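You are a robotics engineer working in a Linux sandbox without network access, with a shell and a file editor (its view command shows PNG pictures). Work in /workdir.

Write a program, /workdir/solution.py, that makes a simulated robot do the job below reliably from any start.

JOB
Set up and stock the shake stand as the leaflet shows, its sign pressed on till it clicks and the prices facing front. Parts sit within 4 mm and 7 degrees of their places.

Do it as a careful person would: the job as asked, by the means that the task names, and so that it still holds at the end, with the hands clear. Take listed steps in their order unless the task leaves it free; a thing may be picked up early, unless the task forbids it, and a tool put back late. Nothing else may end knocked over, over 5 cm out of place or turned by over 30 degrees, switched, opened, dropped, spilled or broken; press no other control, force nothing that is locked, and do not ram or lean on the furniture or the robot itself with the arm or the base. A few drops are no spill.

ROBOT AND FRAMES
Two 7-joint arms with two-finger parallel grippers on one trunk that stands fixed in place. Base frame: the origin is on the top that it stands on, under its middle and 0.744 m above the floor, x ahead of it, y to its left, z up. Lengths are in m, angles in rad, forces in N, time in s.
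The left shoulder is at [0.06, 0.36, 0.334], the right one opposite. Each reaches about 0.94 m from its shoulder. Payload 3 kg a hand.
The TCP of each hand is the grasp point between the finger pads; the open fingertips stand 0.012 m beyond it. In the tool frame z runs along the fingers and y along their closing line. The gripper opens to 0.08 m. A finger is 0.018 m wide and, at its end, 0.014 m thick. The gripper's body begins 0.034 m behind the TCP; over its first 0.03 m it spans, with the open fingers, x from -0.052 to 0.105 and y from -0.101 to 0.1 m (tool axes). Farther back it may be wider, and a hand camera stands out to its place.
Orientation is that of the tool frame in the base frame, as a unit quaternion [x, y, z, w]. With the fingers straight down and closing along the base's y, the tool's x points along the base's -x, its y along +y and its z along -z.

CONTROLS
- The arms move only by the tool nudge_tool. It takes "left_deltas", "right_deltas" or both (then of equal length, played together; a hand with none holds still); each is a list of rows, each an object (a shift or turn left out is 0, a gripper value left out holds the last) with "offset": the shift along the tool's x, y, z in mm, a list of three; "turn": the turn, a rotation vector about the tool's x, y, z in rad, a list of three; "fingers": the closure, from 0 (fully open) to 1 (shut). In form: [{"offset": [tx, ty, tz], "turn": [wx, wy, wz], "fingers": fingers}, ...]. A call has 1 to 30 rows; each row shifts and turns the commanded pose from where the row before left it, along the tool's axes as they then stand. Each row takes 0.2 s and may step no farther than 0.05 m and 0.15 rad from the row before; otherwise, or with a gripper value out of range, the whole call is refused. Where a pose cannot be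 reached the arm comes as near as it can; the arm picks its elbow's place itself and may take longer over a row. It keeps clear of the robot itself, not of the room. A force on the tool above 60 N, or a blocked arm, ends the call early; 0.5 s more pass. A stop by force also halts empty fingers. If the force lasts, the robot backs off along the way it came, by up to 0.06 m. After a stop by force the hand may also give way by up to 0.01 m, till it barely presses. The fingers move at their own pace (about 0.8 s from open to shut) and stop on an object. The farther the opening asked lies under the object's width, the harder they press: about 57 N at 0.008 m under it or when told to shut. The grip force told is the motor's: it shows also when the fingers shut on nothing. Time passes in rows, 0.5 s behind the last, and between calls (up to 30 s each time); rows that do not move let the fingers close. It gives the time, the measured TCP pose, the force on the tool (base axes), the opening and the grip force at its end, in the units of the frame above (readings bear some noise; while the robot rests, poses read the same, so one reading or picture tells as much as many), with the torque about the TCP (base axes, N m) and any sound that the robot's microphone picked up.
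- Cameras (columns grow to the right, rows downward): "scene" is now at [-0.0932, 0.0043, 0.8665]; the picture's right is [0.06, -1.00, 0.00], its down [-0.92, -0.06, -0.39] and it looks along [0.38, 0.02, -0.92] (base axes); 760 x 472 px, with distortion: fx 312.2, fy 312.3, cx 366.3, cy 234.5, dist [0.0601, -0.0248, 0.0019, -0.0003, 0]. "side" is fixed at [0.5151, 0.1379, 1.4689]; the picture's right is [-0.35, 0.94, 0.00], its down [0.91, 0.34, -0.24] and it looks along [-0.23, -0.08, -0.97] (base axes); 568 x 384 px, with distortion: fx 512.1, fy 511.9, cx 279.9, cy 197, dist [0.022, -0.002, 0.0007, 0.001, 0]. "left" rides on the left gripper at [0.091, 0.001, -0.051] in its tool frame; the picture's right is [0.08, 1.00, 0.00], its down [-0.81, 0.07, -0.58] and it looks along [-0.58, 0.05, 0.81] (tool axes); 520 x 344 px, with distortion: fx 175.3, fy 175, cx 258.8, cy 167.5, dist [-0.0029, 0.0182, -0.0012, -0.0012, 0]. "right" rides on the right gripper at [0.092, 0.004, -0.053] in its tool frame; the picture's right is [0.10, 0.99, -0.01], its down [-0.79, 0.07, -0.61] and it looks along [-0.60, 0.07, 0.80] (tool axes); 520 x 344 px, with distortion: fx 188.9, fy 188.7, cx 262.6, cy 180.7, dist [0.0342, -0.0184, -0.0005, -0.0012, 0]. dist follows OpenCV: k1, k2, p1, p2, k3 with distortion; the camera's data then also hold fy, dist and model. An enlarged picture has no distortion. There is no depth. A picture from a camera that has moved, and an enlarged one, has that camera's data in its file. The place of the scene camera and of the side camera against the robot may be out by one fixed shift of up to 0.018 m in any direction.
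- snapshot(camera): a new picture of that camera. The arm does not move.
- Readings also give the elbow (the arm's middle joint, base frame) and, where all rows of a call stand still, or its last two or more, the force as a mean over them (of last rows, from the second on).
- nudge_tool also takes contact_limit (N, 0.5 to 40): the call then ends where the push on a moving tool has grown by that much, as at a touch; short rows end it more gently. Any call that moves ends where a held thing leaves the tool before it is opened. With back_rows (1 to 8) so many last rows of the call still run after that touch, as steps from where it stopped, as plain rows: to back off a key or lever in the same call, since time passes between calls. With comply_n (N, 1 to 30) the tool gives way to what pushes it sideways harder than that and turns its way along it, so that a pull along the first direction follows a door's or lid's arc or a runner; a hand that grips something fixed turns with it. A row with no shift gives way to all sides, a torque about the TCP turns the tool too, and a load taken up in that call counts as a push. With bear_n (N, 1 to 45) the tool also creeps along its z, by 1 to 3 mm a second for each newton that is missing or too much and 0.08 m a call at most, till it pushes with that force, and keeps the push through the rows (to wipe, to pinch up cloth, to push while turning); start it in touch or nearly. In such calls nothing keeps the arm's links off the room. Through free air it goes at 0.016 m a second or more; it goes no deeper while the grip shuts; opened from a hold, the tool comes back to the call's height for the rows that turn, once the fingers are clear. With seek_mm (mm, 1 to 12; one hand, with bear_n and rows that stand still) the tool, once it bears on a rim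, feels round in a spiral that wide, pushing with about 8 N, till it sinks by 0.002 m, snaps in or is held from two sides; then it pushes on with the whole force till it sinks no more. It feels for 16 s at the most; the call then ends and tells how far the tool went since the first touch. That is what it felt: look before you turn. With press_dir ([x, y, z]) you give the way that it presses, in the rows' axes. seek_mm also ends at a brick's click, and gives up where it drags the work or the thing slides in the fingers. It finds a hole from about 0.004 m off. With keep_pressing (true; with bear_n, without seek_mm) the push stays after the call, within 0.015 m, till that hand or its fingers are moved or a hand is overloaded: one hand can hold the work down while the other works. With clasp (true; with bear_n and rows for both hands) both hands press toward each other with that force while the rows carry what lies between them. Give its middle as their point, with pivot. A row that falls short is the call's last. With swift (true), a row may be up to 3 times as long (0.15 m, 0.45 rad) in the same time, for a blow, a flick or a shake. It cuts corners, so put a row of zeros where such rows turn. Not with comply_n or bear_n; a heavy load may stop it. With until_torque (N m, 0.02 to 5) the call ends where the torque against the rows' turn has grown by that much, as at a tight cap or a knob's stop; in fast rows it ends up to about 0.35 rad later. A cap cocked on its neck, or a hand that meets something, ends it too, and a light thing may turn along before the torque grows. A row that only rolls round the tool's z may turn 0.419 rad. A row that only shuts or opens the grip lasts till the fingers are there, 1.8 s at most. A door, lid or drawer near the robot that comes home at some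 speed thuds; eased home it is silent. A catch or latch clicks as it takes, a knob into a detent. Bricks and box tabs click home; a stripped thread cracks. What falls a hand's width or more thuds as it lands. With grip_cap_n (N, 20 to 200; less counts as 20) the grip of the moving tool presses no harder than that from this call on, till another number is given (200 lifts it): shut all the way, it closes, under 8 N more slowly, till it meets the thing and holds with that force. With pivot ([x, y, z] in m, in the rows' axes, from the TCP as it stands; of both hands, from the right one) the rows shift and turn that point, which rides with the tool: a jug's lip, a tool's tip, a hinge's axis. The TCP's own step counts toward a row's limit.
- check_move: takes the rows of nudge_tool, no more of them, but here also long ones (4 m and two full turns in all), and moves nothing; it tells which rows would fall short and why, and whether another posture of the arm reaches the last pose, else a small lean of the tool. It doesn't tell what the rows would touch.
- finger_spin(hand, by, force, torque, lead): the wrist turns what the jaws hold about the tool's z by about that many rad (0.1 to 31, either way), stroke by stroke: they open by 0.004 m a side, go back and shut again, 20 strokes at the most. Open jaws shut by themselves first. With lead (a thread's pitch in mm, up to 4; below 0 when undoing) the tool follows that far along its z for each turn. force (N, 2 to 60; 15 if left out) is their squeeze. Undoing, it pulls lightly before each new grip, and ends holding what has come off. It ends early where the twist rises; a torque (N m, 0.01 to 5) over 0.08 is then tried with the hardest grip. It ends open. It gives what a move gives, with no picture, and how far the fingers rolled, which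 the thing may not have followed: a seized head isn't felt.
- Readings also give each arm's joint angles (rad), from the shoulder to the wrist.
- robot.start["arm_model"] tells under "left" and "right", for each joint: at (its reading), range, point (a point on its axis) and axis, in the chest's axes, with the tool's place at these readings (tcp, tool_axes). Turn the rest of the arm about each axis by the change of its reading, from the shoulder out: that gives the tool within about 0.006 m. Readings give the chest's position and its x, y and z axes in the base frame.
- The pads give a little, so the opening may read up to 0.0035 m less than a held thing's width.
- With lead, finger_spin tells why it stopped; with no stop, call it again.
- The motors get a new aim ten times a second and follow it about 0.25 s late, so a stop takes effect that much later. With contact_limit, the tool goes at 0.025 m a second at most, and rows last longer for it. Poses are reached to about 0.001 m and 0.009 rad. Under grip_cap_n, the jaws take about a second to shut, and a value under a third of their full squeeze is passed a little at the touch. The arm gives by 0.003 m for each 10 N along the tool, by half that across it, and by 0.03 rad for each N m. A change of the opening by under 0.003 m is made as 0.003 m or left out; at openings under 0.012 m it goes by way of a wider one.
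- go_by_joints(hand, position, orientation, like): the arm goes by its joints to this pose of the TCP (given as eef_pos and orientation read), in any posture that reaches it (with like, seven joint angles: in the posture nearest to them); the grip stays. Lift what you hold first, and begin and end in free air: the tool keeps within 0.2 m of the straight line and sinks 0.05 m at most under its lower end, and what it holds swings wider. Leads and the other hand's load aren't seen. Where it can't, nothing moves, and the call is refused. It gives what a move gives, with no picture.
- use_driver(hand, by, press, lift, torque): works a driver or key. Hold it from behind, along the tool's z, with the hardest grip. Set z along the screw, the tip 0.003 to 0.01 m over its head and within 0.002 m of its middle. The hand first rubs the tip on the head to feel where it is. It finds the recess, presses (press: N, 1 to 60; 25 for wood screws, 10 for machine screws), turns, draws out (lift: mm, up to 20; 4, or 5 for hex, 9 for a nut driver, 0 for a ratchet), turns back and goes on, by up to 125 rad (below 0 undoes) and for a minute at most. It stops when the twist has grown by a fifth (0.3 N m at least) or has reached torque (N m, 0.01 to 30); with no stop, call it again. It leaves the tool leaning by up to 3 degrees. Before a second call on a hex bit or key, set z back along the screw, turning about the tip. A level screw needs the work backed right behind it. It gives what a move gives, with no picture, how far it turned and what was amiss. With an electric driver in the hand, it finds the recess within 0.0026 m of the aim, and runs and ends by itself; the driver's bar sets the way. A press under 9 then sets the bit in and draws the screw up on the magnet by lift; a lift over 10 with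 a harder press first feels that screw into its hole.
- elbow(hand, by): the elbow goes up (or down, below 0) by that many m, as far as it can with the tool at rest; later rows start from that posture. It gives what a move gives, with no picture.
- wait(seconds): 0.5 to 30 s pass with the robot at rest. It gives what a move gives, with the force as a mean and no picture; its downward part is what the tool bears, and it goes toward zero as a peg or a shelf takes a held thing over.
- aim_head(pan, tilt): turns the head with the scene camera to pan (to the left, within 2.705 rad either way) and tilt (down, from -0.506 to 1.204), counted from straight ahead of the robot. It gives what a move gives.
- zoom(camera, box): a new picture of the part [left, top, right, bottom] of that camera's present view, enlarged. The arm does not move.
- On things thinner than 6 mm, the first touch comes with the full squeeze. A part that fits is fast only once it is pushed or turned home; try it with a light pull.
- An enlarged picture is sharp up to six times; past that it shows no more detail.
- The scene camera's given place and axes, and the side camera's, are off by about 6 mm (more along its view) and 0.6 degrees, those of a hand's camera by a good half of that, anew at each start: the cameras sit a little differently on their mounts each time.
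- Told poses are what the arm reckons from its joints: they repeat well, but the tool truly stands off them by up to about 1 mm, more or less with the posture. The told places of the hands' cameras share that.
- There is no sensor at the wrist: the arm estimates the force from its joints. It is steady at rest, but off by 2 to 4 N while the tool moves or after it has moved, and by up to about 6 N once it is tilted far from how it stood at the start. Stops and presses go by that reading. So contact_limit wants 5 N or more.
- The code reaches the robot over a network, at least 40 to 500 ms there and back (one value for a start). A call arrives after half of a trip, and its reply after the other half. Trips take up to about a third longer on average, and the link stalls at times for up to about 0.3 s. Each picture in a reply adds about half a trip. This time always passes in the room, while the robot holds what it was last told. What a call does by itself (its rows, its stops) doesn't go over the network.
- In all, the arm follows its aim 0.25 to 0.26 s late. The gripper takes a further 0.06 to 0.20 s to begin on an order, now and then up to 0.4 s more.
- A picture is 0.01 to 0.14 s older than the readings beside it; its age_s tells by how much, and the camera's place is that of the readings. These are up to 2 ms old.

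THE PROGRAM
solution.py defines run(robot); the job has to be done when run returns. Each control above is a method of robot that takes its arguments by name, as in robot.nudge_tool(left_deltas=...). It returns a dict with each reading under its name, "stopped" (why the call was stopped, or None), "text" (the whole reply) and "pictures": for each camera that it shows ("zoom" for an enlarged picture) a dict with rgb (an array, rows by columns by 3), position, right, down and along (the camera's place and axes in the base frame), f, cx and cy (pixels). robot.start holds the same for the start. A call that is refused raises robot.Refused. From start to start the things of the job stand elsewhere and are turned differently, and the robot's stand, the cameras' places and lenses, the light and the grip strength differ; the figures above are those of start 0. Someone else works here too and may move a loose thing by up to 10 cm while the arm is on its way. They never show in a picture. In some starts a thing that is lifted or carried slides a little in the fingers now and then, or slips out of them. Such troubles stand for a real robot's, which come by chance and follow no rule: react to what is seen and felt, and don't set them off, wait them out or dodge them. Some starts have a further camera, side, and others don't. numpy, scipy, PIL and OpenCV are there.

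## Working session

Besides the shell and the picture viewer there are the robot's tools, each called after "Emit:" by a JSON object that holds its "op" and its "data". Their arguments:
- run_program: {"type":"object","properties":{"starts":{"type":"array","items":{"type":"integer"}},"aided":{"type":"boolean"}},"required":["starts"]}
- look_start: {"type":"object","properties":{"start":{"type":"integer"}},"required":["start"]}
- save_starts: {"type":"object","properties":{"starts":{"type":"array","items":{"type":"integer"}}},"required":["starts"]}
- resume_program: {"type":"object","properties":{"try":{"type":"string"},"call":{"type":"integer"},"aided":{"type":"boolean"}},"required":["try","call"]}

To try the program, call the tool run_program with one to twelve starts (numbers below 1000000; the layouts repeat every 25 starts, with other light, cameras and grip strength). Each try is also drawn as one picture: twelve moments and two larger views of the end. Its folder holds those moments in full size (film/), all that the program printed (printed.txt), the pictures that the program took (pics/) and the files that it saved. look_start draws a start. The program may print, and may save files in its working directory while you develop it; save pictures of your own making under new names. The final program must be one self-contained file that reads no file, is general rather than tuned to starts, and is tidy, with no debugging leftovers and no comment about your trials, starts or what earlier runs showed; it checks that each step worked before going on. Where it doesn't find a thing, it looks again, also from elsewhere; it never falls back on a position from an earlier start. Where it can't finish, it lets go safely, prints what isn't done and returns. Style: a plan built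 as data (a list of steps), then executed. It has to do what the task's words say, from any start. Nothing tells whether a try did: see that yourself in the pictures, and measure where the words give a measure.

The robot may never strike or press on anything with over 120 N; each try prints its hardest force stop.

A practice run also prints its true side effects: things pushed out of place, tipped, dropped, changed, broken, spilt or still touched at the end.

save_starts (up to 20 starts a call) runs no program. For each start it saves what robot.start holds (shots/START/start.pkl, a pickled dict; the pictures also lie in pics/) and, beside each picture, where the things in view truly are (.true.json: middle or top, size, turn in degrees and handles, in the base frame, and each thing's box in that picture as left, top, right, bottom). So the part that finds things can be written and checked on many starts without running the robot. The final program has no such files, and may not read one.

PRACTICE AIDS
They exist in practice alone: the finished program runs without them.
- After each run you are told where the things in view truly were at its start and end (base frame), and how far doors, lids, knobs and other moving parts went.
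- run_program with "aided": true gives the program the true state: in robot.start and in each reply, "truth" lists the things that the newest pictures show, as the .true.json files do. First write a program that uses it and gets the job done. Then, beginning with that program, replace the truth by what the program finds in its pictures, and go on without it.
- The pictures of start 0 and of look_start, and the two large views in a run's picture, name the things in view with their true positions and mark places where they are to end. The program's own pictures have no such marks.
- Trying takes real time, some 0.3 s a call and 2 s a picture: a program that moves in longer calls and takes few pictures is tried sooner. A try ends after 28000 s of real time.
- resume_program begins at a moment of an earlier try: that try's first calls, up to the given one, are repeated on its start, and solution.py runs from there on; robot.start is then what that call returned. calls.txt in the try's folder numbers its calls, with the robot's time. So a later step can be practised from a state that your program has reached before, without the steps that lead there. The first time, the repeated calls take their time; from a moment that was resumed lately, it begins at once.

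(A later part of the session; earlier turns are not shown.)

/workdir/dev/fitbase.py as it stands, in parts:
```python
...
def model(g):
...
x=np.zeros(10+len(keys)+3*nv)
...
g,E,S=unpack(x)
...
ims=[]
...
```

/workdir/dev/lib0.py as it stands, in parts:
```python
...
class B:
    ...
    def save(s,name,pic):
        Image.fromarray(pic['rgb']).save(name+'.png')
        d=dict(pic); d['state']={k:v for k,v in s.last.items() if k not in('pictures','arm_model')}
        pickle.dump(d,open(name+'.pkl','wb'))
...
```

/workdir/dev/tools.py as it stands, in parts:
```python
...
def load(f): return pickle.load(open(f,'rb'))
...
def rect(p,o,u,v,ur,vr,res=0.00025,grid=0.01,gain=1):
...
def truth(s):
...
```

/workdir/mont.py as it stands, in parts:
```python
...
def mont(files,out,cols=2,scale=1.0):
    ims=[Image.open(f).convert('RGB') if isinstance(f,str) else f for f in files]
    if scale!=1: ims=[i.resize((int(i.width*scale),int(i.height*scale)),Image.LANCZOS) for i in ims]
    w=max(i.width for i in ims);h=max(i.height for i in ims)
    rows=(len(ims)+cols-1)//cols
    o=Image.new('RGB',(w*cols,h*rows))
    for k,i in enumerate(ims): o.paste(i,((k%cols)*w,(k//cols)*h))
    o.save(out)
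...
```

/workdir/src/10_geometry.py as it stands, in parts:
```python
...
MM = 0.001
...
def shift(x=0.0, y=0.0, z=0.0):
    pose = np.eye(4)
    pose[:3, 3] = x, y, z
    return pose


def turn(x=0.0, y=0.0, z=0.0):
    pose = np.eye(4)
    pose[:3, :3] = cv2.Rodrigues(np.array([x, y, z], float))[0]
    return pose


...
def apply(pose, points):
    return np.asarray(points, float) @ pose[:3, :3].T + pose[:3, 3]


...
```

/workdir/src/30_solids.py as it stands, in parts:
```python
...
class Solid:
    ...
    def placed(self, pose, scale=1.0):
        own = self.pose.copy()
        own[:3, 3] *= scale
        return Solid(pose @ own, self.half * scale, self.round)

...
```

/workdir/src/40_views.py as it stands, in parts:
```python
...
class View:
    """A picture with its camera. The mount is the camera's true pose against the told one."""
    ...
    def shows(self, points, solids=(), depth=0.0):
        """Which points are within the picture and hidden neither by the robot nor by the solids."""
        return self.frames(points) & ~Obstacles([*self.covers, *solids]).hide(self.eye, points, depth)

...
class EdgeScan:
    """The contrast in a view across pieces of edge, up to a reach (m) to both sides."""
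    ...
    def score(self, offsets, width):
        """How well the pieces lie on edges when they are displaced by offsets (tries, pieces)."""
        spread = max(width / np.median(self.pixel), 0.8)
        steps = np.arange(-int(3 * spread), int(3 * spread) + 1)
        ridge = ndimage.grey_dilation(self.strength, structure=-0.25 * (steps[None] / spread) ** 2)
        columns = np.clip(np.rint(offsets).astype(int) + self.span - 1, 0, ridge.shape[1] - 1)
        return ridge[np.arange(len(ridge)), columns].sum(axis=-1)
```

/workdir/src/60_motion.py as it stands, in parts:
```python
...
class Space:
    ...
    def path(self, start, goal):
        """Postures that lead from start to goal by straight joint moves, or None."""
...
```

```bash
cd /workdir && cat dev/lib0.py dev/e4.py dev/tools.py dev/fitbase.py mont.py
```

```text
import numpy as np, cv2, pickle, time
from PIL import Image
from scipy.spatial.transform import Rotation as Rot
def rotz(a): return Rot.from_rotvec([0,0,a]).as_matrix()
def roty(a): return Rot.from_rotvec([0,a,0]).as_matrix()
def rotx(a): return Rot.from_rotvec([a,0,0]).as_matrix()
DOWN=np.diag([-1.,1,-1])
class B:
    def __init__(s,robot):
        s.r=robot; s.last=robot.start; s.n=0
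    def call(s,name,**k):
        r=getattr(s.r,name)(**k)
        if 'left_eef_pos' in r: s.last=r
        return r
    def pose(s,h):
        return np.array(s.last[h+'_eef_pos']),Rot.from_quat(s.last[h+'_orientation']).as_matrix()
    def rows(s,h,p,R,step=0.04,ang=0.13,fingers=None,start=None):
        p0,R0=start or s.pose(h)
        rv=Rot.from_matrix(R0.T@R).as_rotvec()
        n=max(1,int(np.ceil(max(np.linalg.norm(p-p0)/step,np.linalg.norm(rv)/ang))))
        out=[]
        for i in range(n):
            Ri=R0@Rot.from_rotvec(rv*i/n).as_matrix()
            row={'offset':(Ri.T@(p-p0)/n*1000).tolist(),'turn':(rv/n).tolist()}
            if fingers is not None: row['fingers']=fingers
            out.append(row)
        return out
    def go(s,h,p,R,step=0.04,fingers=None,**k):
        rows=s.rows(h,np.array(p,float),R,step=step,fingers=fingers)
        for i in range(0,len(rows),30):
            r=s.call('nudge_tool',**{h+'_deltas':rows[i:i+30]},**k)
            if r['stopped']: print('STOP',r['stopped']);break
        p1,R1=s.pose(h)
        print('go',h,np.round(p,3),'err',np.round((p1-p)*1000,1),np.round(Rot.from_matrix(R.T@R1).as_rotvec(),3),s.last[h+'_joint angles'],'t',s.last['t'])
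        return r
    def save(s,name,pic):
        Image.fromarray(pic['rgb']).save(name+'.png')
        d=dict(pic); d['state']={k:v for k,v in s.last.items() if k not in('pictures','arm_model')}
        pickle.dump(d,open(name+'.pkl','wb'))
    def zoom(s,name,cam,box):
        r=s.call('zoom',camera=cam,box=[float(b) for b in box]); s.save(name,r['pictures']['zoom']); return r
    def snap(s,name,cam):
        r=s.call('snapshot',camera=cam); s.save(name,r['pictures'][cam]); return r
    def camera(s,h):
        st=s.r.start; pic=st['pictures'][h]
        p0=np.array(st[h+'_eef_pos']);R0=Rot.from_quat(st[h+'_orientation']).as_matrix()
        A=np.array([pic['right'],pic['down'],pic['along']]).T
        return R0.T@(pic['position']-p0),R0.T@A,pic
    def zoom_at(s,name,h,P,rad):
        if h in('left','right'):
            c,A,pic=s.camera(h); p,R=s.pose(h); c=p+R@c; A=R@A
        else:
            pic=s.r.start['pictures'][h]; c=pic['position'];A=np.array([pic['right'],pic['down'],pic['along']]).T
        q=A.T@(np.array(P)-c)
        uv=cv2.projectPoints(q[None],np.zeros(3),np.zeros(3),np.array([[pic['f'],0,pic['cx']],[0,pic['fy'],pic['cy']],[0,0,1]]),pic['dist'])[0].ravel()
        r=pic['f']*rad/q[2]; H,W=pic['rgb'].shape[:2]
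        try:
            return s.zoom(name,h,[max(0,uv[0]-r*W/H),max(0,uv[1]-r),min(W,uv[0]+r*W/H),min(H,uv[1]+r)])
        except s.r.Refused as e: print(name,'refused',e,uv)
def true_solids(truth):
    out=[]
    for t in truth:
        if 'size' in t: out.append(Solid(shift(*t['centre'])@turn(z=np.radians(t['yaw'])),np.array(t['size'])/2))
    L=[t for t in truth if 'leaflet' in t['name']][0]
    return out+[box((-500,1000),(-1500,1500),(-100,0)),box((L['centre'][0]*1000+110,1500),(-1500,1500),(-100,2000))]
def run(robot):
    rig=Rig(robot); b=B(robot); log=open('log.txt','w')
    truth=robot.start['truth'];solids=true_solids(truth)
    def travel(h,q):
        sp=Space(rig,h,solids,0.08);r=sp.path(rig.joints(h),q);rig.swing(h,r);b.last=rig.readings
    def look(h,P,az,el,dist):
        sp=Space(rig,h,solids,0.08);c,A,_=b.camera(h)
        best=(np.inf,None)
        for roll in np.linspace(0,6.28,12,endpoint=False):
            T=shift(*P)@turn(z=az)@turn(y=np.pi/2-el)@shift(z=dist)@FINGERS_DOWN@turn(z=roll)@turn(y=0.35)@shift(*-c)
            if sp.hand_gap(T)[0]<0.025: continue
            best=min(best,sp.best_posture([T],rig.joints(h)),key=lambda x:x[0])
        print('look',h,az,el,best,file=log,flush=True)
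        if best[1] is None: return False
        try: travel(h,best[1])
        except Trouble as e: print(e,file=log); return False
        b.call('wait',seconds=0.5)
        return True
    park=np.array([-0.9,-0.5,0,2.2,0,1.4,0])
    travel('left',park);travel('right',park);b.snap('park','scene')
    t=[t for t in truth if t['name']=='stand base'][0];P=np.array(t['centre']);yaw=np.radians(t['yaw'])
    for k,(az,el) in enumerate([(0,88),(0,45),(90,45),(180,45),(270,45),(45,55),(135,55),(225,55),(315,55),(0,25),(90,25)]):
        if look('right',P,yaw+np.radians(az),np.radians(el),0.26):
            b.zoom_at('base%d'%k,'right',P,0.1)
    for k,(Q,az,el,d) in enumerate([([0,0,0.2],-1.0,0.3,0.3),([0,0,0.2],0,0.3,0.35),([0.06,0.36,0.1],-1.2,0.3,0.35)]):
        if look('right',Q,az,el,d): b.snap('pole%d'%k,'right')
    travel('right',park)
    t=[t for t in truth if t['name']=='header sign'][0];P=np.array(t['centre']);yaw=np.radians(t['yaw'])
    for k,(az,el) in enumerate([(0,88),(0,45),(90,45),(180,45),(270,55),(45,45),(135,45),(225,50),(315,50),(180,25),(90,25)]):
        if look('left',P,yaw+np.radians(az),np.radians(el),0.3):
            b.zoom_at('rack%d'%k,'left',P+[0,0,0.02],0.14)
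            b.zoom_at('rack%d_a'%k,'left',P+rotz(yaw)@[0.08,0.02,0],0.06)
            b.zoom_at('rack%d_b'%k,'left',P+rotz(yaw)@[-0.08,0.02,0],0.06)
    for k,(Q,az,el,d) in enumerate([([0.63,-0.555,0.14],1.8,0.2,0.6),([0.74,0.0,0.0],2.0,0.6,0.4)]):
        if look('left',Q,az,el,d): b.snap('wall%d'%k,'left')
import numpy as np, cv2, pickle
from PIL import Image
from scipy.spatial.transform import Rotation as Rot
def load(f): return pickle.load(open(f,'rb'))
def axes(p): return np.array([p['right'],p['down'],p['along']]).T
def proj(p,P):
    q=(np.asarray(P,float).reshape(-1,3)-p['position'])@axes(p)
    K=np.array([[p['f'],0,p['cx']],[0,p.get('fy',p['f']),p['cy']],[0,0,1]])
    x=q[:,0]/q[:,2];y=q[:,1]/q[:,2]
    if 'dist' in p:
        k1,k2,p1,p2,k3=p['dist'];r=x*x+y*y;g=1+k1*r+k2*r*r
        x,y=x*g+2*p1*x*y+p2*(r+2*x*x),y*g+p1*(r+2*y*y)+2*p2*x*y
    return np.c_[x*K[0,0]+K[0,2],y*K[1,1]+K[1,2]]
def rect(p,o,u,v,ur,vr,res=0.00025,grid=0.01,gain=1):
    us=np.arange(ur[0],ur[1],res);vs=np.arange(vr[0],vr[1],res)
    U,V=np.meshgrid(us,vs)
    P=o+U[...,None]*u+V[...,None]*v
    uv=proj(p,P).reshape(*U.shape,2).astype(np.float32)
    im=cv2.remap(p['rgb'],uv[...,0],uv[...,1],cv2.INTER_CUBIC)
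    im=np.clip(im*float(gain),0,255).astype(np.uint8)
    if grid:
        ov=im.copy()
        for g in np.arange(np.ceil(ur[0]/grid),ur[1]/grid):
            x=int(round((g*grid-ur[0])/res));cv2.line(ov,(x,0),(x,len(vs)),(255,255,0) if g%5 else (255,0,0),1)
        for g in np.arange(np.ceil(vr[0]/grid),vr[1]/grid):
            y=int(round((g*grid-vr[0])/res));cv2.line(ov,(0,y),(len(us),y),(255,255,0) if g%5 else (255,0,0),1)
        im=cv2.addWeighted(im,0.75,ov,0.25,0)
        for g in np.arange(np.ceil(ur[0]/grid),ur[1]/grid):
            if g%2==0: cv2.putText(im,str(int(round(g*grid*1000))),(int((g*grid-ur[0])/res)-8,12),0,0.4,(0,255,255))
        for g in np.arange(np.ceil(vr[0]/grid),vr[1]/grid):
            if g%2==0: cv2.putText(im,str(int(round(g*grid*1000))),(0,int((g*grid-vr[0])/res)+4),0,0.4,(0,255,255))
    return im
def pose(st,h): return np.array(st[h+'_eef_pos']),Rot.from_quat(st[h+'_orientation']).as_matrix()
def rotz(a): return Rot.from_rotvec([0,0,a]).as_matrix()
import json,glob
def truth(s):
    th={}
    for f in glob.glob(f'/workdir/shots/{s}/pics/*.true.json'):
        for t in json.load(open(f))['things']:
            if 'size' in t: th[(t['name'],tuple(t['centre']))]=t
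    out={}
    for k in sorted(th): out.setdefault(k[0].split()[-1],[]).append(th[k])
    return out
import sys,glob; sys.path.insert(0,'dev')
exec(''.join(open(f).read() for f in sorted(glob.glob('src/*.py'))))
from tools import load,Image
from mont import mont
G=dict(xo=95,xi=90,yb=79.5,ybi=58.3,ys=-50.7,yf=-62.2,yr=-80.7,zt=48,zf=38,zr=24,zp=12,tw=25.5,tp=61,t0=-76,t1=-68.3,pw=90.5,p0=70,p1=77,nx=30.6,nw=3.5,nf=-59.2,nb=62,s=0.925)
def model(g):
    globals().update({'_'+k:v for k,v in g.items()})
    def L(a,b,n): 
        st=np.linspace(a,b,n+1)*MM; return np.stack([st[:-1],st[1:]],1)
    E=[]
    for sx in(-1,1):
        E+=[L((sx*_xo,_ys,_zt),(sx*_xo,_yb,_zt),16),L((sx*_xi,_ys,_zt),(sx*_xi,_ybi,_zt),14),L((sx*_xo,_yf,_zf),(sx*_xo,_ys,_zf),2),L((sx*_xo,_yr,_zr),(sx*_xo,_yf,_zr),3),L((sx*_xi,_ys,_zp),(sx*_xi,_ybi,_zp),8),L((sx*_pw,_p0,_zt),(sx*_pw,_p1,_zt),1),L((sx*_xo,_yb,15),(sx*_xo,_yb,_zt),4)]
        for w in(-1,1): E+=[L((sx*_nx+w*_nw,_nf,_zf),(sx*_nx+w*_nw,_ys,_zf),1),L((sx*_nx+w*_nw,_nb,_zt),(sx*_nx+w*_nw,_ybi,_zt),1)]
        E+=[L((sx*_nx-_nw,_nf,_zf),(sx*_nx+_nw,_nf,_zf),1),L((sx*_nx-_nw,_nb,_zt),(sx*_nx+_nw,_nb,_zt),1)]
    for x,y,z in[(_xo,_yb,_zt),(_xi,_ybi,_zt),(_xi,_ys,_zf),(_xo,_yf,_zf),(_xo,_yr,_zr),(_pw,_p0,_zt),(_pw,_p1,_zt),(_xi,_ybi,_zp),(_xi,_ys,_zp)]: E.append(L((-x,y,z),(x,y,z),20))
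    for k in(-1,0,1):
        for y in(_t0,_t1):E.append(L((k*_tp-_tw,y,_zr),(k*_tp+_tw,y,_zr),6))
        for w in(-1,1):E.append(L((k*_tp+w*_tw,_t0,_zr),(k*_tp+w*_tw,_t1,_zr),1))
    S=[box((-100,100),(-83,83),(0,_zp)),box((-_xo,_xo),(_ybi,_yb),(0,_zt)),box((-_xo,_xo),(_yf,_ys),(0,_zf)),box((-_xo,_xo),(_yr,_yf+2),(0,_zr)),box((_xi,_xo),(_ys,_yb),(0,_zt)),box((-_xo,-_xi),(_ys,_yb),(0,_zt))]
    return np.concatenate(E)*_s,S
if sys.argv[1]=='5':
    files=sorted(glob.glob('runs/007_start5/base*.pkl'));T0=shift(0.392,-0.178,-0.002)@turn(z=np.radians(106))
else:
    files=sorted(glob.glob('runs/004_start0/base?_[0-9].pkl'));T0=shift(0.211,0.008,-0.004)@turn(z=np.radians(61));G['s']=0.945
pics=[load(f) for f in files];views=[View('x',p,np.eye(4)) for p in pics]
keys=[k for k in G if k not in('xo','zt','yb')];nv=len(views)
def unpack(x):
    g=dict(G)
    for k,v in zip(keys,x[10:]): g[k]+=v*(1 if k=='s' else 1000)
    E,S=model(g);T=T0@shift(*x[6:9])@turn(z=x[9])
    for i,v in enumerate(views): v.pose=shift(*x[10+len(keys)+3*i:][:3])@v.told@small_motion(x[:6])
    return g,apply(T,E),[s.placed(T,g['s']) for s in S]
x=np.zeros(10+len(keys)+3*nv)
for it,w in enumerate([3,2,1.5,1,1,0.7,0.7,0.5,0.4,0.3]):
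    g,E,S=unpack(x);obs=[]
    for v in views:
        vis=np.flatnonzero(v.shows(E.mean(1),S,0.0005));sc=EdgeScan(v,E[vis],0.008);o,wt=sc.nearest(w*MM)
        obs.append((vis,sc.middles+o[:,None]*sc.normals,sc.normals,wt))
    def res(x):
        g,E,S=unpack(x);M=E.mean(1)
        return np.concatenate([((v.project(M[vis])-p)*n).sum(1)*wt for v,(vis,p,n,wt) in zip(views,obs)]+[x[:3]/0.003,x[3:6]/0.005,x[10:10+len(keys)]/(0.003 if it>1 else 0.0001),x[10+len(keys):]/0.0001])
    s=least_squares(res,x,loss='cauchy',f_scale=max(0.3,w*0.7),x_scale=0.001,max_nfev=6);x=s.x
g,E,S=unpack(x)
print(np.median(np.abs(s.fun[s.fun!=0])),(x[:10]*1000).round(1),{k:round(float(v),3 if k=='s' else 1) for k,v in g.items()});print((x[10+len(keys):]*1000).round(2).reshape(-1,3).T)
ims=[]
for v,(vis,p,n,wt) in list(zip(views,obs))[:6]:
    im=cv2.resize(np.clip(v.image*2,0,255).astype(np.uint8),None,fx=1.5,fy=1.5)
    for q in v.project(E.mean(1)[vis]): cv2.circle(im,tuple(np.int32(((q+.5)*1.5-.5)*16)),16,(255,0,0),-1,cv2.LINE_AA,4)
    ims.append(Image.fromarray(im))
mont([ims[0],ims[5]],'v/a.png',2)
import sys
from PIL import Image
def mont(files,out,cols=2,scale=1.0):
    ims=[Image.open(f).convert('RGB') if isinstance(f,str) else f for f in files]
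    if scale!=1: ims=[i.resize((int(i.width*scale),int(i.height*scale)),Image.LANCZOS) for i in ims]
    w=max(i.width for i in ims);h=max(i.height for i in ims)
    rows=(len(ims)+cols-1)//cols
    o=Image.new('RGB',(w*cols,h*rows))
    for k,i in enumerate(ims): o.paste(i,((k%cols)*w,(k//cols)*h))
    o.save(out)
if __name__=='__main__':
    mont(sys.argv[4:],sys.argv[1],int(sys.argv[2]),float(sys.argv[3]))
```

View /workdir/start0/pics/000_scene.png

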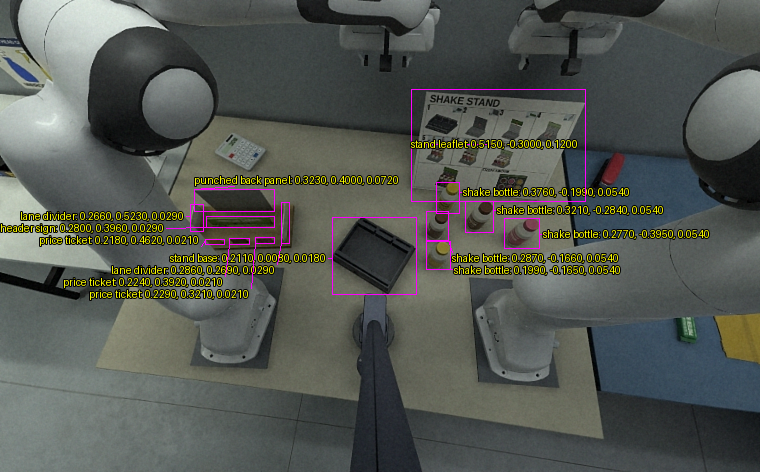

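```bash
cd /workdir && python3 mont.py v/a.png 3 1.0 runs/007_start5/base{0,1,2,3,4,5,6,7,8}.png; python3 mont.py v/b.png 3 1.0 runs/007_start5/rack{0,1,2,3,4,5,6,7,8}.png; ls runs/007_start5 runs/004_start0 | head -150
```

```text
runs/004_start0:
base0.pkl
base0.png
base0_0.pkl
base0_0.png
base0_1.pkl
base0_1.png
base0_2.pkl
base0_2.png
base0_3.pkl
base0_3.png
base0_f.pkl
base0_f.png
base1.pkl
base1.png
base1_0.pkl
base1_0.png
base1_1.pkl
base1_1.png
base1_2.pkl
base1_2.png
base1_3.pkl
base1_3.png
base1_f.pkl
base1_f.png
base2.pkl
base2.png
base2_0.pkl
base2_0.png
base2_1.pkl
base2_1.png
base2_2.pkl
base2_2.png
base2_3.pkl
base2_3.png
base2_f.pkl
base2_f.png
base3.pkl
base3.png
base3_0.pkl
base3_0.png
base3_1.pkl
base3_1.png
base3_2.pkl
base3_2.png
base3_3.pkl
base3_3.png
base3_f.pkl
base3_f.png
base4.pkl
base4.png
base4_0.pkl
base4_0.png
base4_1.pkl
base4_1.png
base4_2.pkl
base4_2.png
base4_3.pkl
base4_3.png
base4_f.pkl
base4_f.png
calls.txt
film
film.png
h0_a.pkl
h0_a.png
h0_b.pkl
h0_b.png
h0_c.pkl
h0_c.png
h1_a.pkl
h1_a.png
h1_b.pkl
h1_b.png
h1_c.pkl
h1_c.png
h2_a.pkl
h2_a.png
h2_b.pkl
h2_b.png
h2_c.pkl
h2_c.png
h3_c.pkl
h3_c.png
pics
printed.txt
s.pkl
s.png
solution.py

runs/007_start5:
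base0.pkl
base0.png
base1.pkl
base1.png
base10.pkl
base10.png
base2.pkl
base2.png
base3.pkl
base3.png
base4.pkl
base4.png
base5.pkl
base5.png
base6.pkl
base6.png
base7.pkl
base7.png
base8.pkl
base8.png
base9.pkl
base9.png
calls.txt
film
film.png
log.txt
park.pkl
park.png
pics
pole0.pkl
pole0.png
pole1.pkl
pole1.png
pole2.pkl
pole2.png
printed.txt
rack0.pkl
rack0.png
rack0_a.pkl
rack0_a.png
rack0_b.pkl
rack0_b.png
rack1.pkl
rack1.png
rack10.pkl
rack10.png
rack10_a.pkl
rack10_a.png
rack10_b.pkl
rack10_b.png
rack1_a.pkl
rack1_a.png
rack1_b.pkl
rack1_b.png
rack2.pkl
rack2.png
rack2_a.pkl
rack2_a.png
rack2_b.pkl
```

View /workdir/v/a.png

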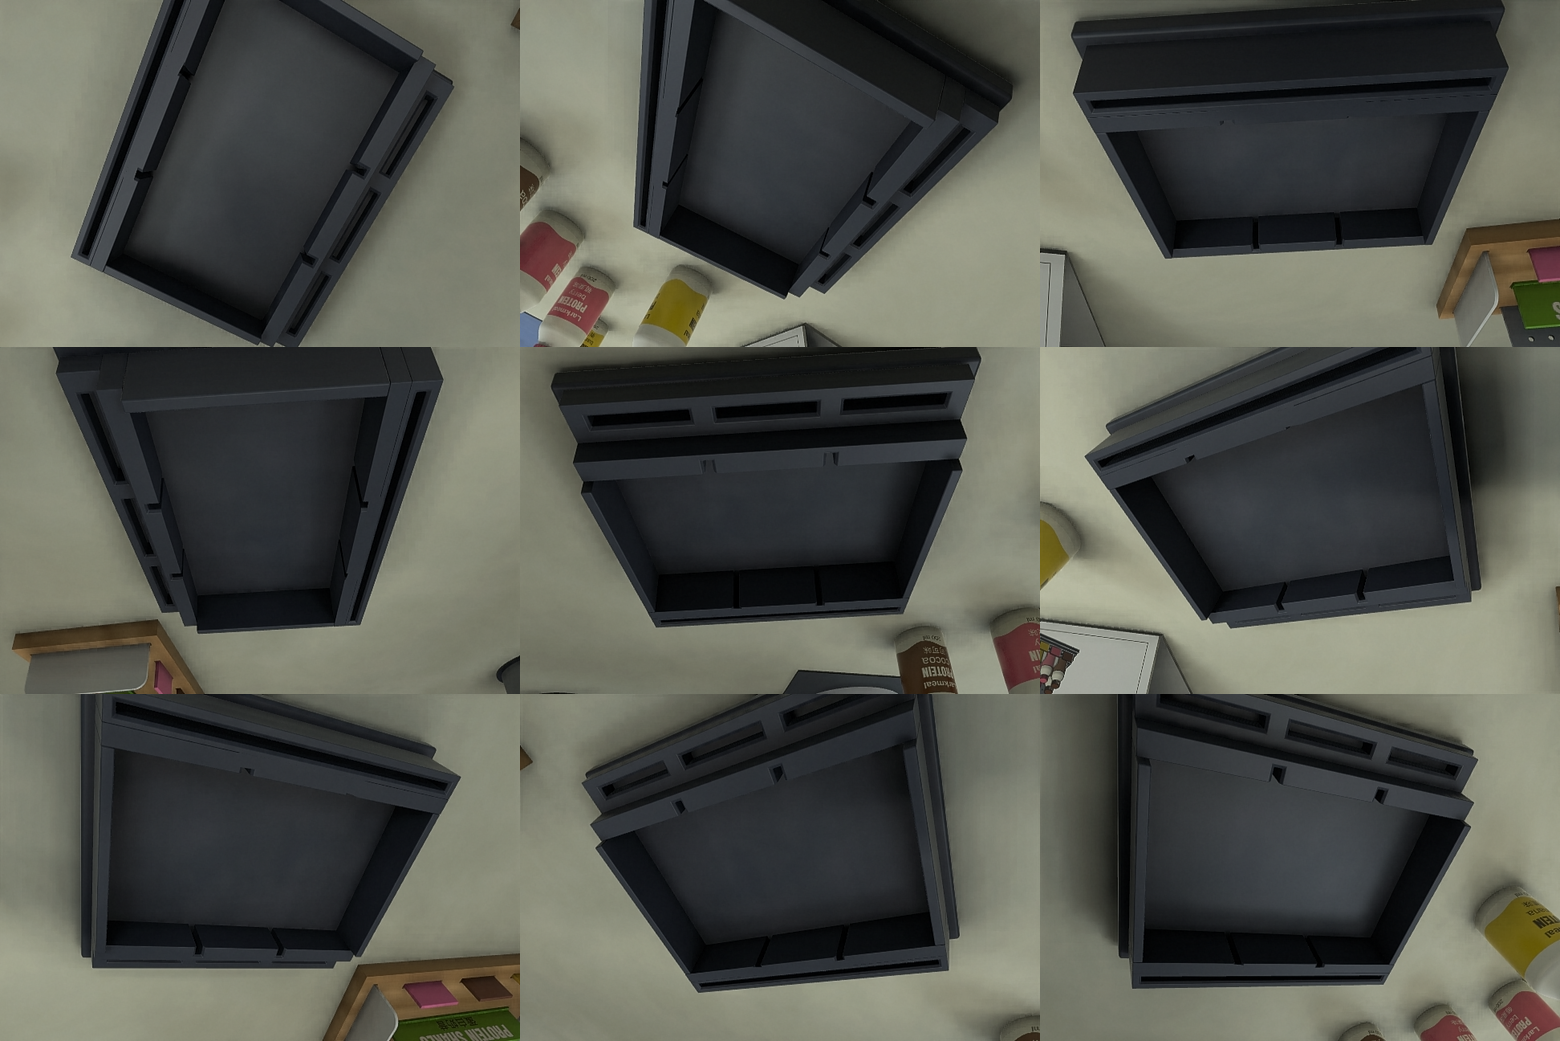

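View /workdir/v/b.png

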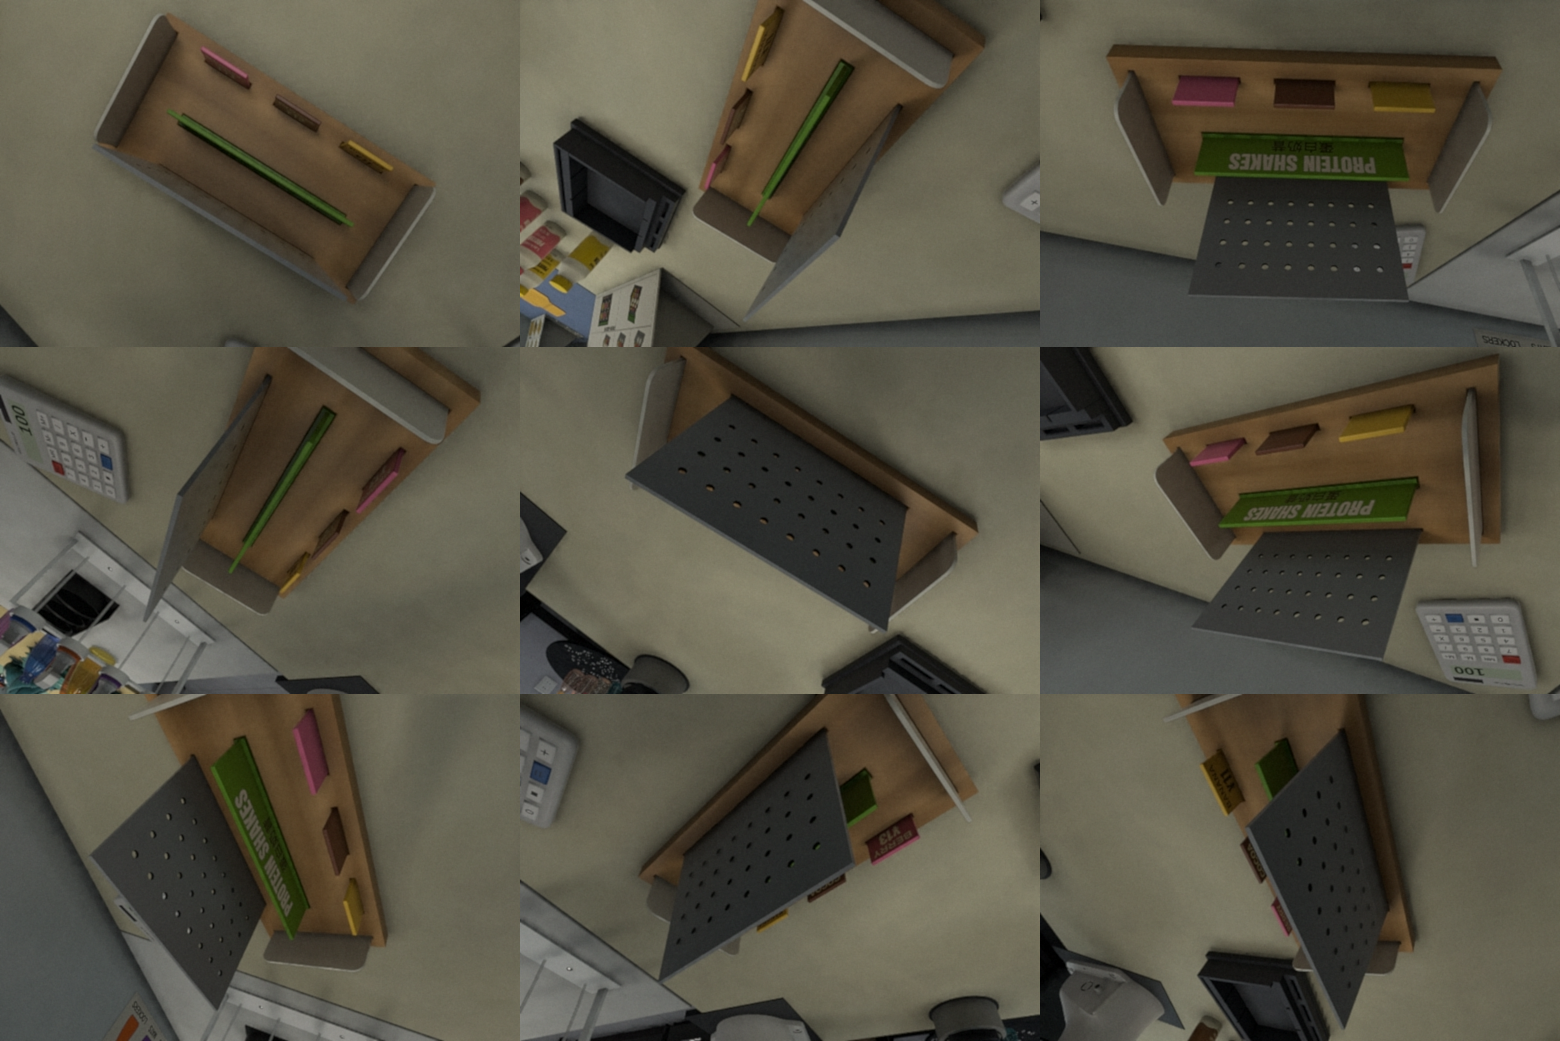

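```bash
cd /workdir && python3 - <<'E'
import re
s=open('dev/fitbase.py').read()
s=s.replace("for it,w in enumerate([3,2,1.5,1,1,0.7,0.7,0.5,0.4,0.3]):","for it,w in enumerate([4,3,3,2,2,1.5,1,1,0.7,0.7,0.5,0.4,0.3]):")
s=s.replace("(0.003 if it>1 else 0.0001),x[10+len(keys):]/0.0001]","(0.003 if it>3 else 0.0001),x[10+len(keys):]/0.001]")
s=s.replace("ys=-50.7,yf=-62.2,yr=-80.7,zt=48,zf=38,zr=24,zp=12","ys=-51,yf=-62.2,yr=-81,zt=48,zf=40,zr=26,zp=14")
s=s.replace("mont([ims[0],ims[5]],'v/a.png',2)","mont(ims[:6],'v/a.png',2)\nimport pickle;pickle.dump(([v.pose for v in views],files,T0@shift(*x[6:9])@turn(z=x[9]),g),open('v/fit%s.pkl'%sys.argv[1],'wb'))")
open('dev/fitbase.py','w').write(s)
E
time python3 dev/fitbase.py 5; python3 -c "
import sys;sys.path.insert(0,'dev')
from tools import *
for s in (0,5): print(truth(s)['base'])"
```

```text
0.10752285892010194 [ 2.7 -2.3 -0.1 -8.1 -1.   7.3  0.1 -0.  -0.2 -8.7] {'xo': 95.0, 'xi': 89.7, 'yb': 79.5, 'ybi': 58.4, 'ys': -51.1, 'yf': -62.1, 'yr': -81.3, 'zt': 48.0, 'zf': 39.8, 'zr': 25.8, 'zp': 14.0, 'tw': 25.4, 'tp': 60.6, 't0': -76.1, 't1': -68.2, 'pw': 91.2, 'p0': 69.7, 'p1': 75.9, 'nx': 30.4, 'nw': 3.5, 'nf': -59.3, 'nb': 59.0, 's': 0.925}
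[[-0.   -0.07 -0.38 -0.39  0.01  0.    0.01  0.14  0.07  0.06  0.11]
 [-0.03 -0.16  0.05  0.28 -0.14 -0.03 -0.11  0.32  0.07  0.17 -0.29]
 [-0.06 -0.41  0.1   0.37  0.54 -0.18 -0.18  0.36  0.26 -0.05 -0.41]]
[{'name': 'stand base', 'centre': [0.211, 0.008, 0.018], 'size': [0.189, 0.157, 0.045], 'yaw': 61.0, 'tilt': 0, 'foot_top_z': [-0.004, 0.041]}]
[{'name': 'stand base', 'centre': [0.392, -0.178, 0.02], 'size': [0.185, 0.153, 0.044], 'yaw': 106.0, 'tilt': 0, 'foot_top_z': [-0.002, 0.042], 'box': [91, -10, 231, 77]}]
real	0m19.032s
user	0m25.110s
sys	0m0.365s
```

View /workdir/v/a.png

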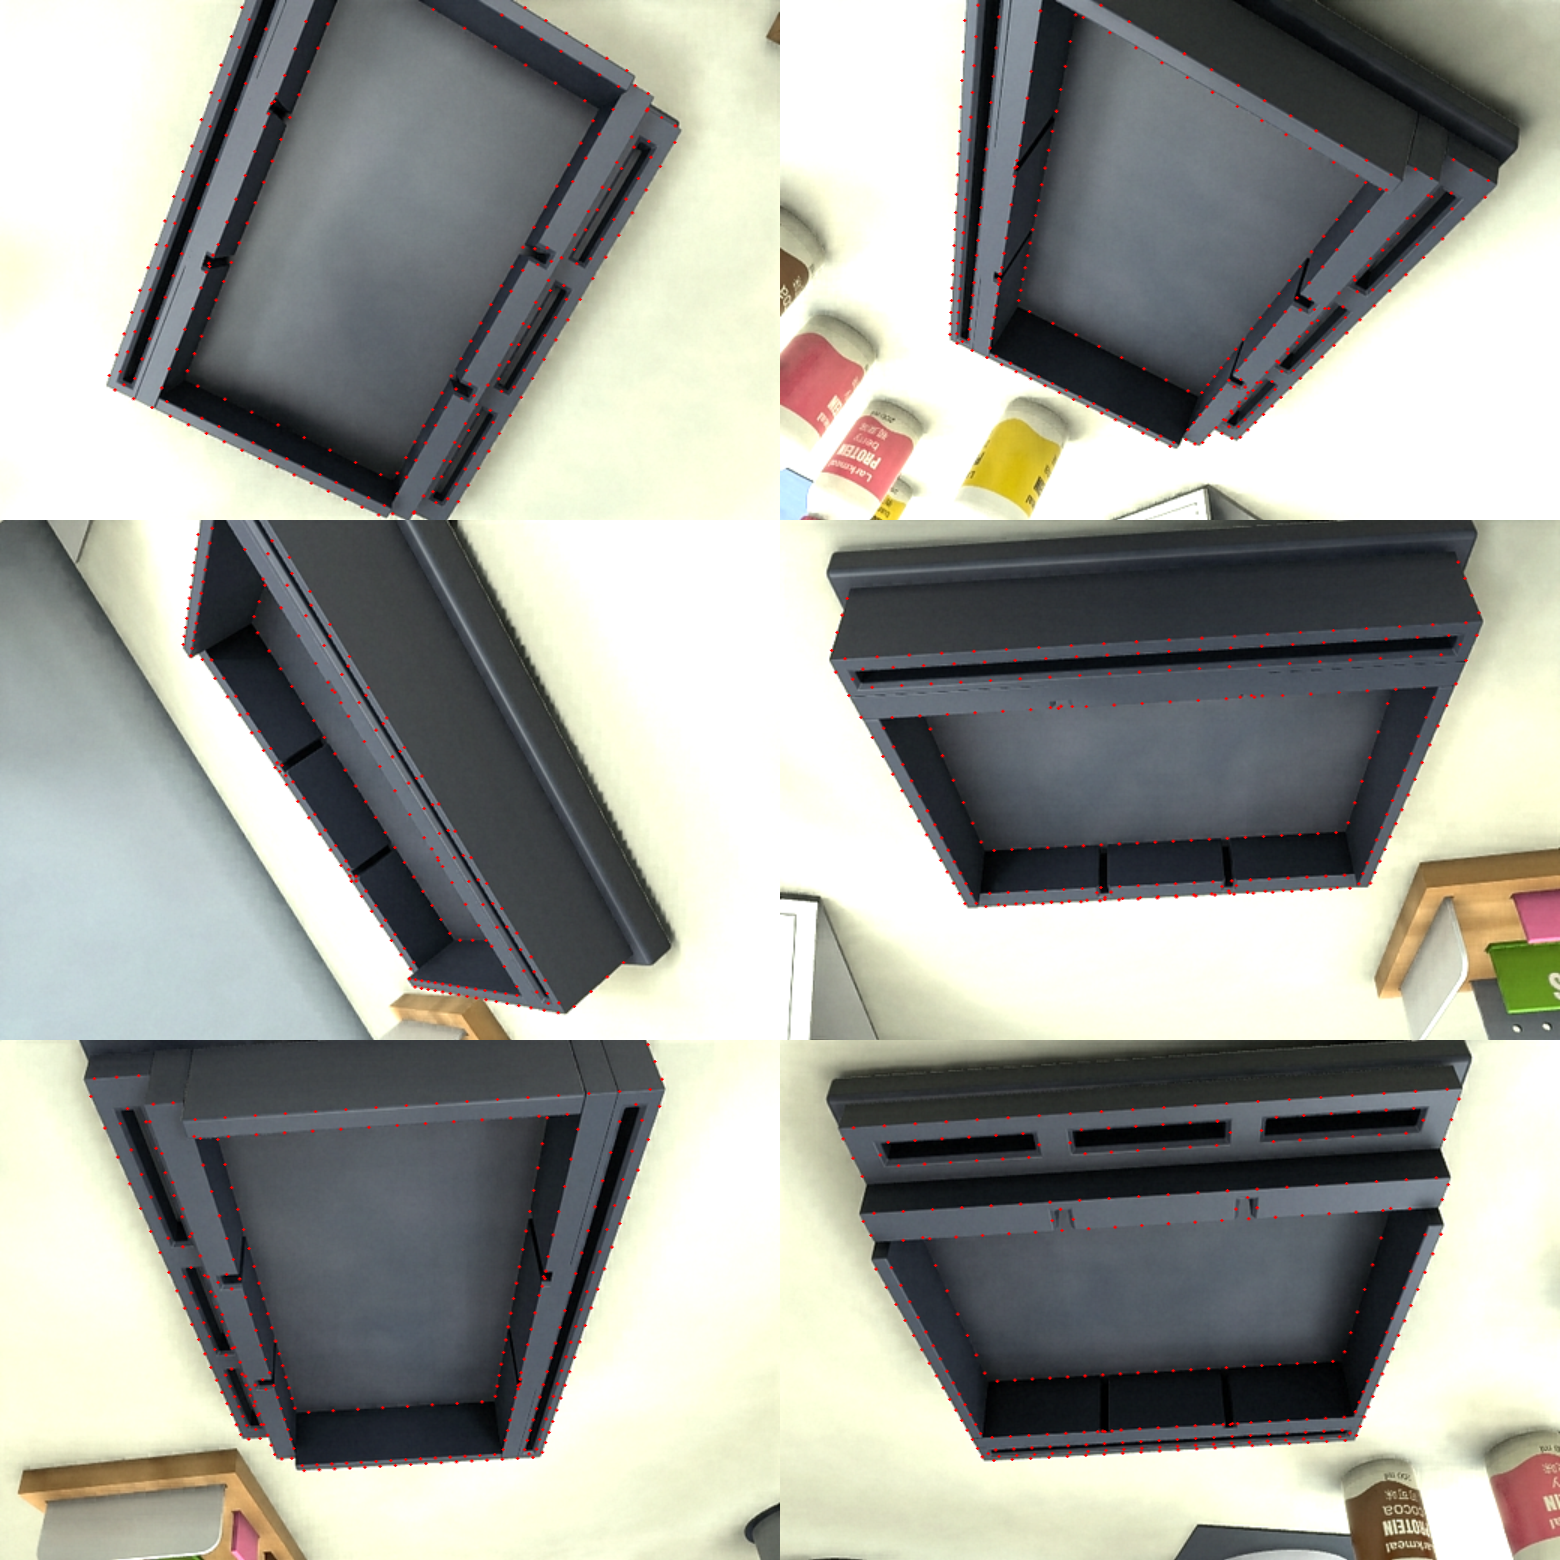

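```bash
cd /workdir && cat > dev/t2.py <<'E'
import sys,glob,pickle; sys.path.insert(0,'dev')
src=open('dev/fitbase.py').read().split("if sys.argv[1]")[0]
exec(src)
poses,files,T,g=pickle.load(open('v/fit5.pkl','rb'))
E0,S=model(g);E=apply(T,E0);S=[s.placed(T,g['s']) for s in S]
for f,P in zip(files,poses):
    p=load(f);v=View('x',p,np.eye(4));v.pose=P
    vis=np.flatnonzero(v.shows(E.mean(1),S,0.0005));sc=EdgeScan(v,E[vis],0.01)
    d=np.array(list(itertools.product(np.arange(-10,10.1,0.5),repeat=2)))
    s=sc.score(d@sc.normals.T,0.0004)
    print(f,d[s.argmax()],s.max().round(1),s[len(s)//2].round(1),p['f'],p['cx'],p['cy'],p.get('age_s'),p['state']['right_joint angles'],sc.floor)
E
python3 dev/t2.py
```

```text
runs/007_start5/base0.pkl [-0.5  0. ] 234.0 234.0 426.0 255.1 310.7 0.089 [-0.108, -0.134, 0.367, 2.56, 0.389, 0.934, 0.75] 0.82054985
runs/007_start5/base1.pkl [-0.5  0. ] 232.3 232.3 425.5 255.4 310.1 0.119 [0.155, 0.115, 0.641, 2.318, -0.41, 1.175, 1.887] 0.78557813
runs/007_start5/base10.pkl [-0.5  0. ] 173.8 173.8 424.3 255.4 311.5 0.111 [-0.122, -1.244, 1.728, 2.798, -2.379, -0.367, -3.377] 0.7230803
runs/007_start5/base2.pkl [-0.5  0. ] 187.9 187.9 424.2 254.7 312.4 0.102 [0.848, -0.283, 0.068, 2.819, 2.361, -0.34, -1.801] 0.6763183
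runs/007_start5/base3.pkl [-0.5  0. ] 243.6 243.6 425.9 257.7 311.1 0.093 [0.284, -0.243, -0.129, 2.737, 0.579, 0.794, -2.133] 0.7688585
runs/007_start5/base4.pkl [-0.5  0. ] 237.0 237.0 425.5 256.1 310.9 0.105 [0.194, 0.161, 0.258, 2.201, 0.035, 1.211, -2.985] 0.7270894
runs/007_start5/base5.pkl [-0.5  0. ] 188.4 188.4 425.5 255.9 310.4 0.106 [0.312, -0.257, 0.468, 2.702, -0.319, 0.777, 1.035] 0.7783308
runs/007_start5/base6.pkl [-0.5  0. ] 199.1 199.1 424.5 256.5 311.3 0.097 [0.267, -0.358, -0.026, 2.854, 0.565, 0.648, -0.805] 0.76849806
runs/007_start5/base7.pkl [-0.5  0. ] 223.7 223.7 425.3 256.2 310.2 0.121 [0.124, -0.211, 0.115, 2.667, 0.476, 0.852, -3.22] 0.7581057
runs/007_start5/base8.pkl [-0.5  0. ] 224.5 224.5 423.6 255.2 312.1 0.109 [0.393, -0.084, 0.353, 2.51, -0.278, 0.967, -2.808] 0.742911
runs/007_start5/base9.pkl [-0.5  0. ] 227.1 227.1 424.2 256.5 312.5 0.118 [0.834, 0.199, 0.304, 2.396, -0.742, 1.264, -2.923] 0.7986102
```

```bash
cd /workdir && cat > dev/t2.py <<'E'
import sys,glob,pickle; sys.path.insert(0,'dev')
src=open('dev/fitbase.py').read().split("if sys.argv[1]")[0]
exec(src)
from tools import rect
poses,files,T,g=pickle.load(open('v/fit5.pkl','rb'))
p=load(files[0]);P=poses[0];p['position']=P[:3,3];p['right'],p['down'],p['along']=P[:3,:3].T
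s=g['s']
ims=[]
for z,vr in[(48,(0.05,0.085)),(40,(-0.066,-0.046)),(26,(-0.086,-0.06))]:
    ims.append(rect(p,apply(T,[0,0,z*s*MM]),T[:3,0]*s,T[:3,1]*s,(-0.102,0.102),vr,res=0.000125,gain=2.5))
Image.fromarray(np.vstack(ims)).save('v/a.png')
E
python3 dev/t2.py
```

```text
(no output)
```

View /workdir/v/a.png

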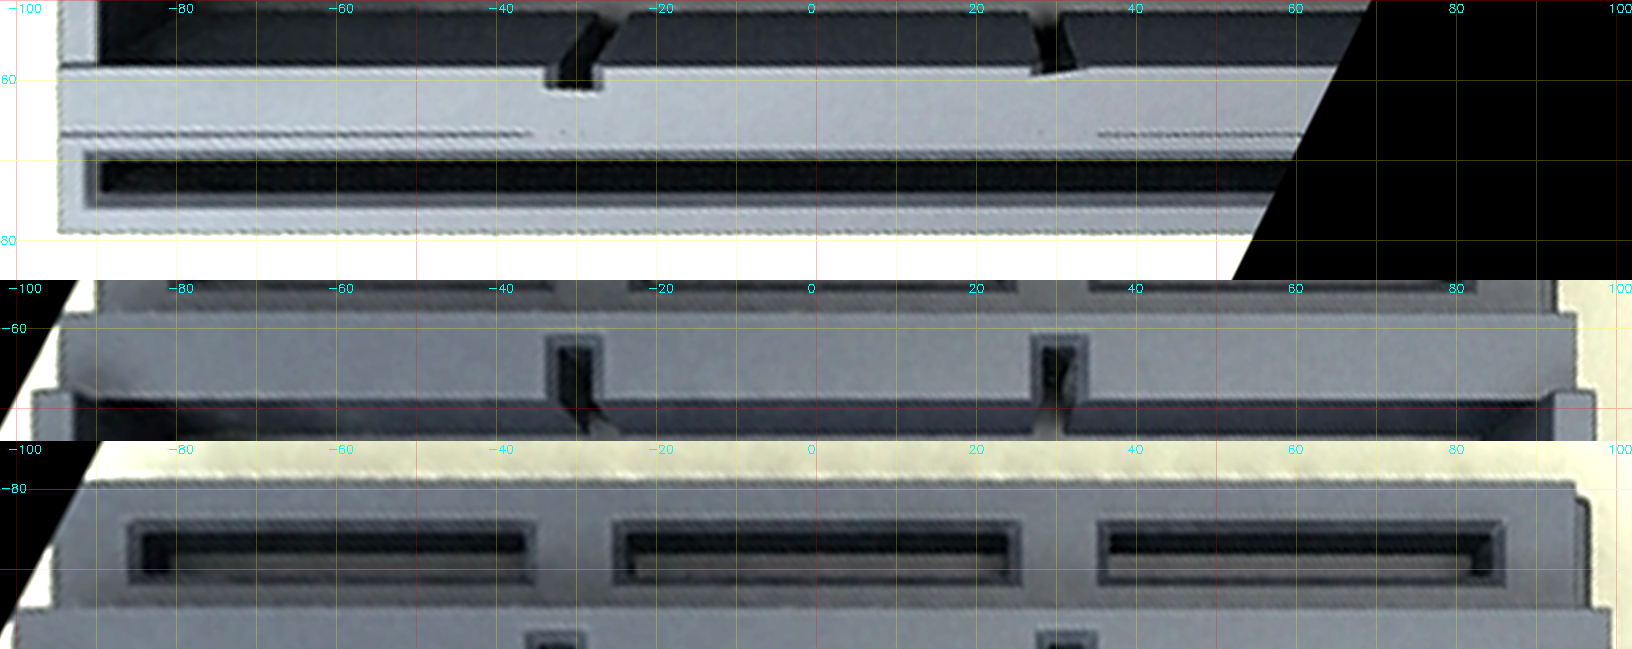

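```bash
cd /workdir && ls runs/002_start0 runs/003_start0 runs/006_start0 | grep png | tr '\n' ' '; python3 mont.py v/a.png 4 0.5 runs/002_start0/*.png runs/003_start0/*.png 2>&1 | tail -1; python3 -c "
from PIL import Image;import glob
fs=[f for f in sorted(glob.glob('runs/00[23]_start0/*.png')) if 'film' not in f]
from mont import mont
from PIL import ImageDraw
ims=[]
for f in fs:
    i=Image.open(f).convert('RGB').resize((300,190));ImageDraw.Draw(i).text((2,2),f[5:8]+f[15:],fill='yellow');ims.append(i)
mont(ims,'v/a.png',5)"
```

```text
base.png bott.png film.png leaf.png leafa.png leafb.png leafc.png leafd.png rack.png a_right.png a_scene.png a_side.png b1_right.png b2_right.png b3_right.png film.png film.png r1.png scene1.png 
```

View /workdir/v/a.png

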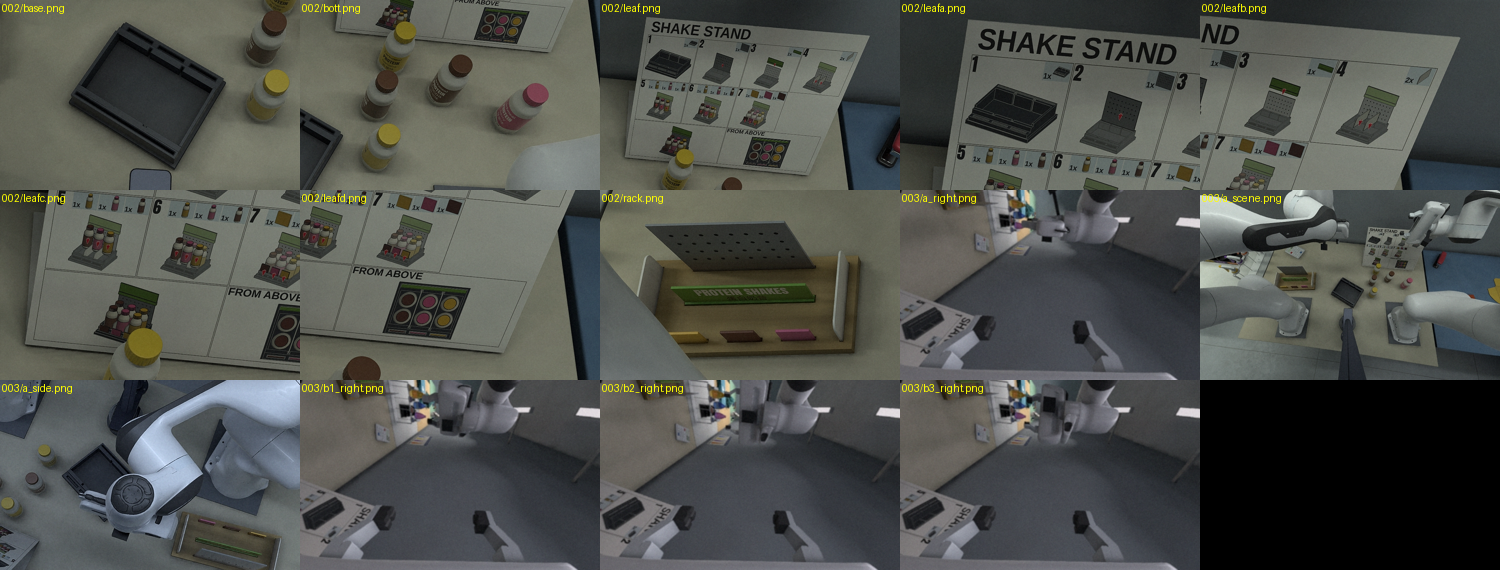

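```bash
cd /workdir && python3 mont.py v/a.png 2 1.0 runs/002_start0/{leafc,leafd,bott,leaf}.png
```

```text
(no output)
```

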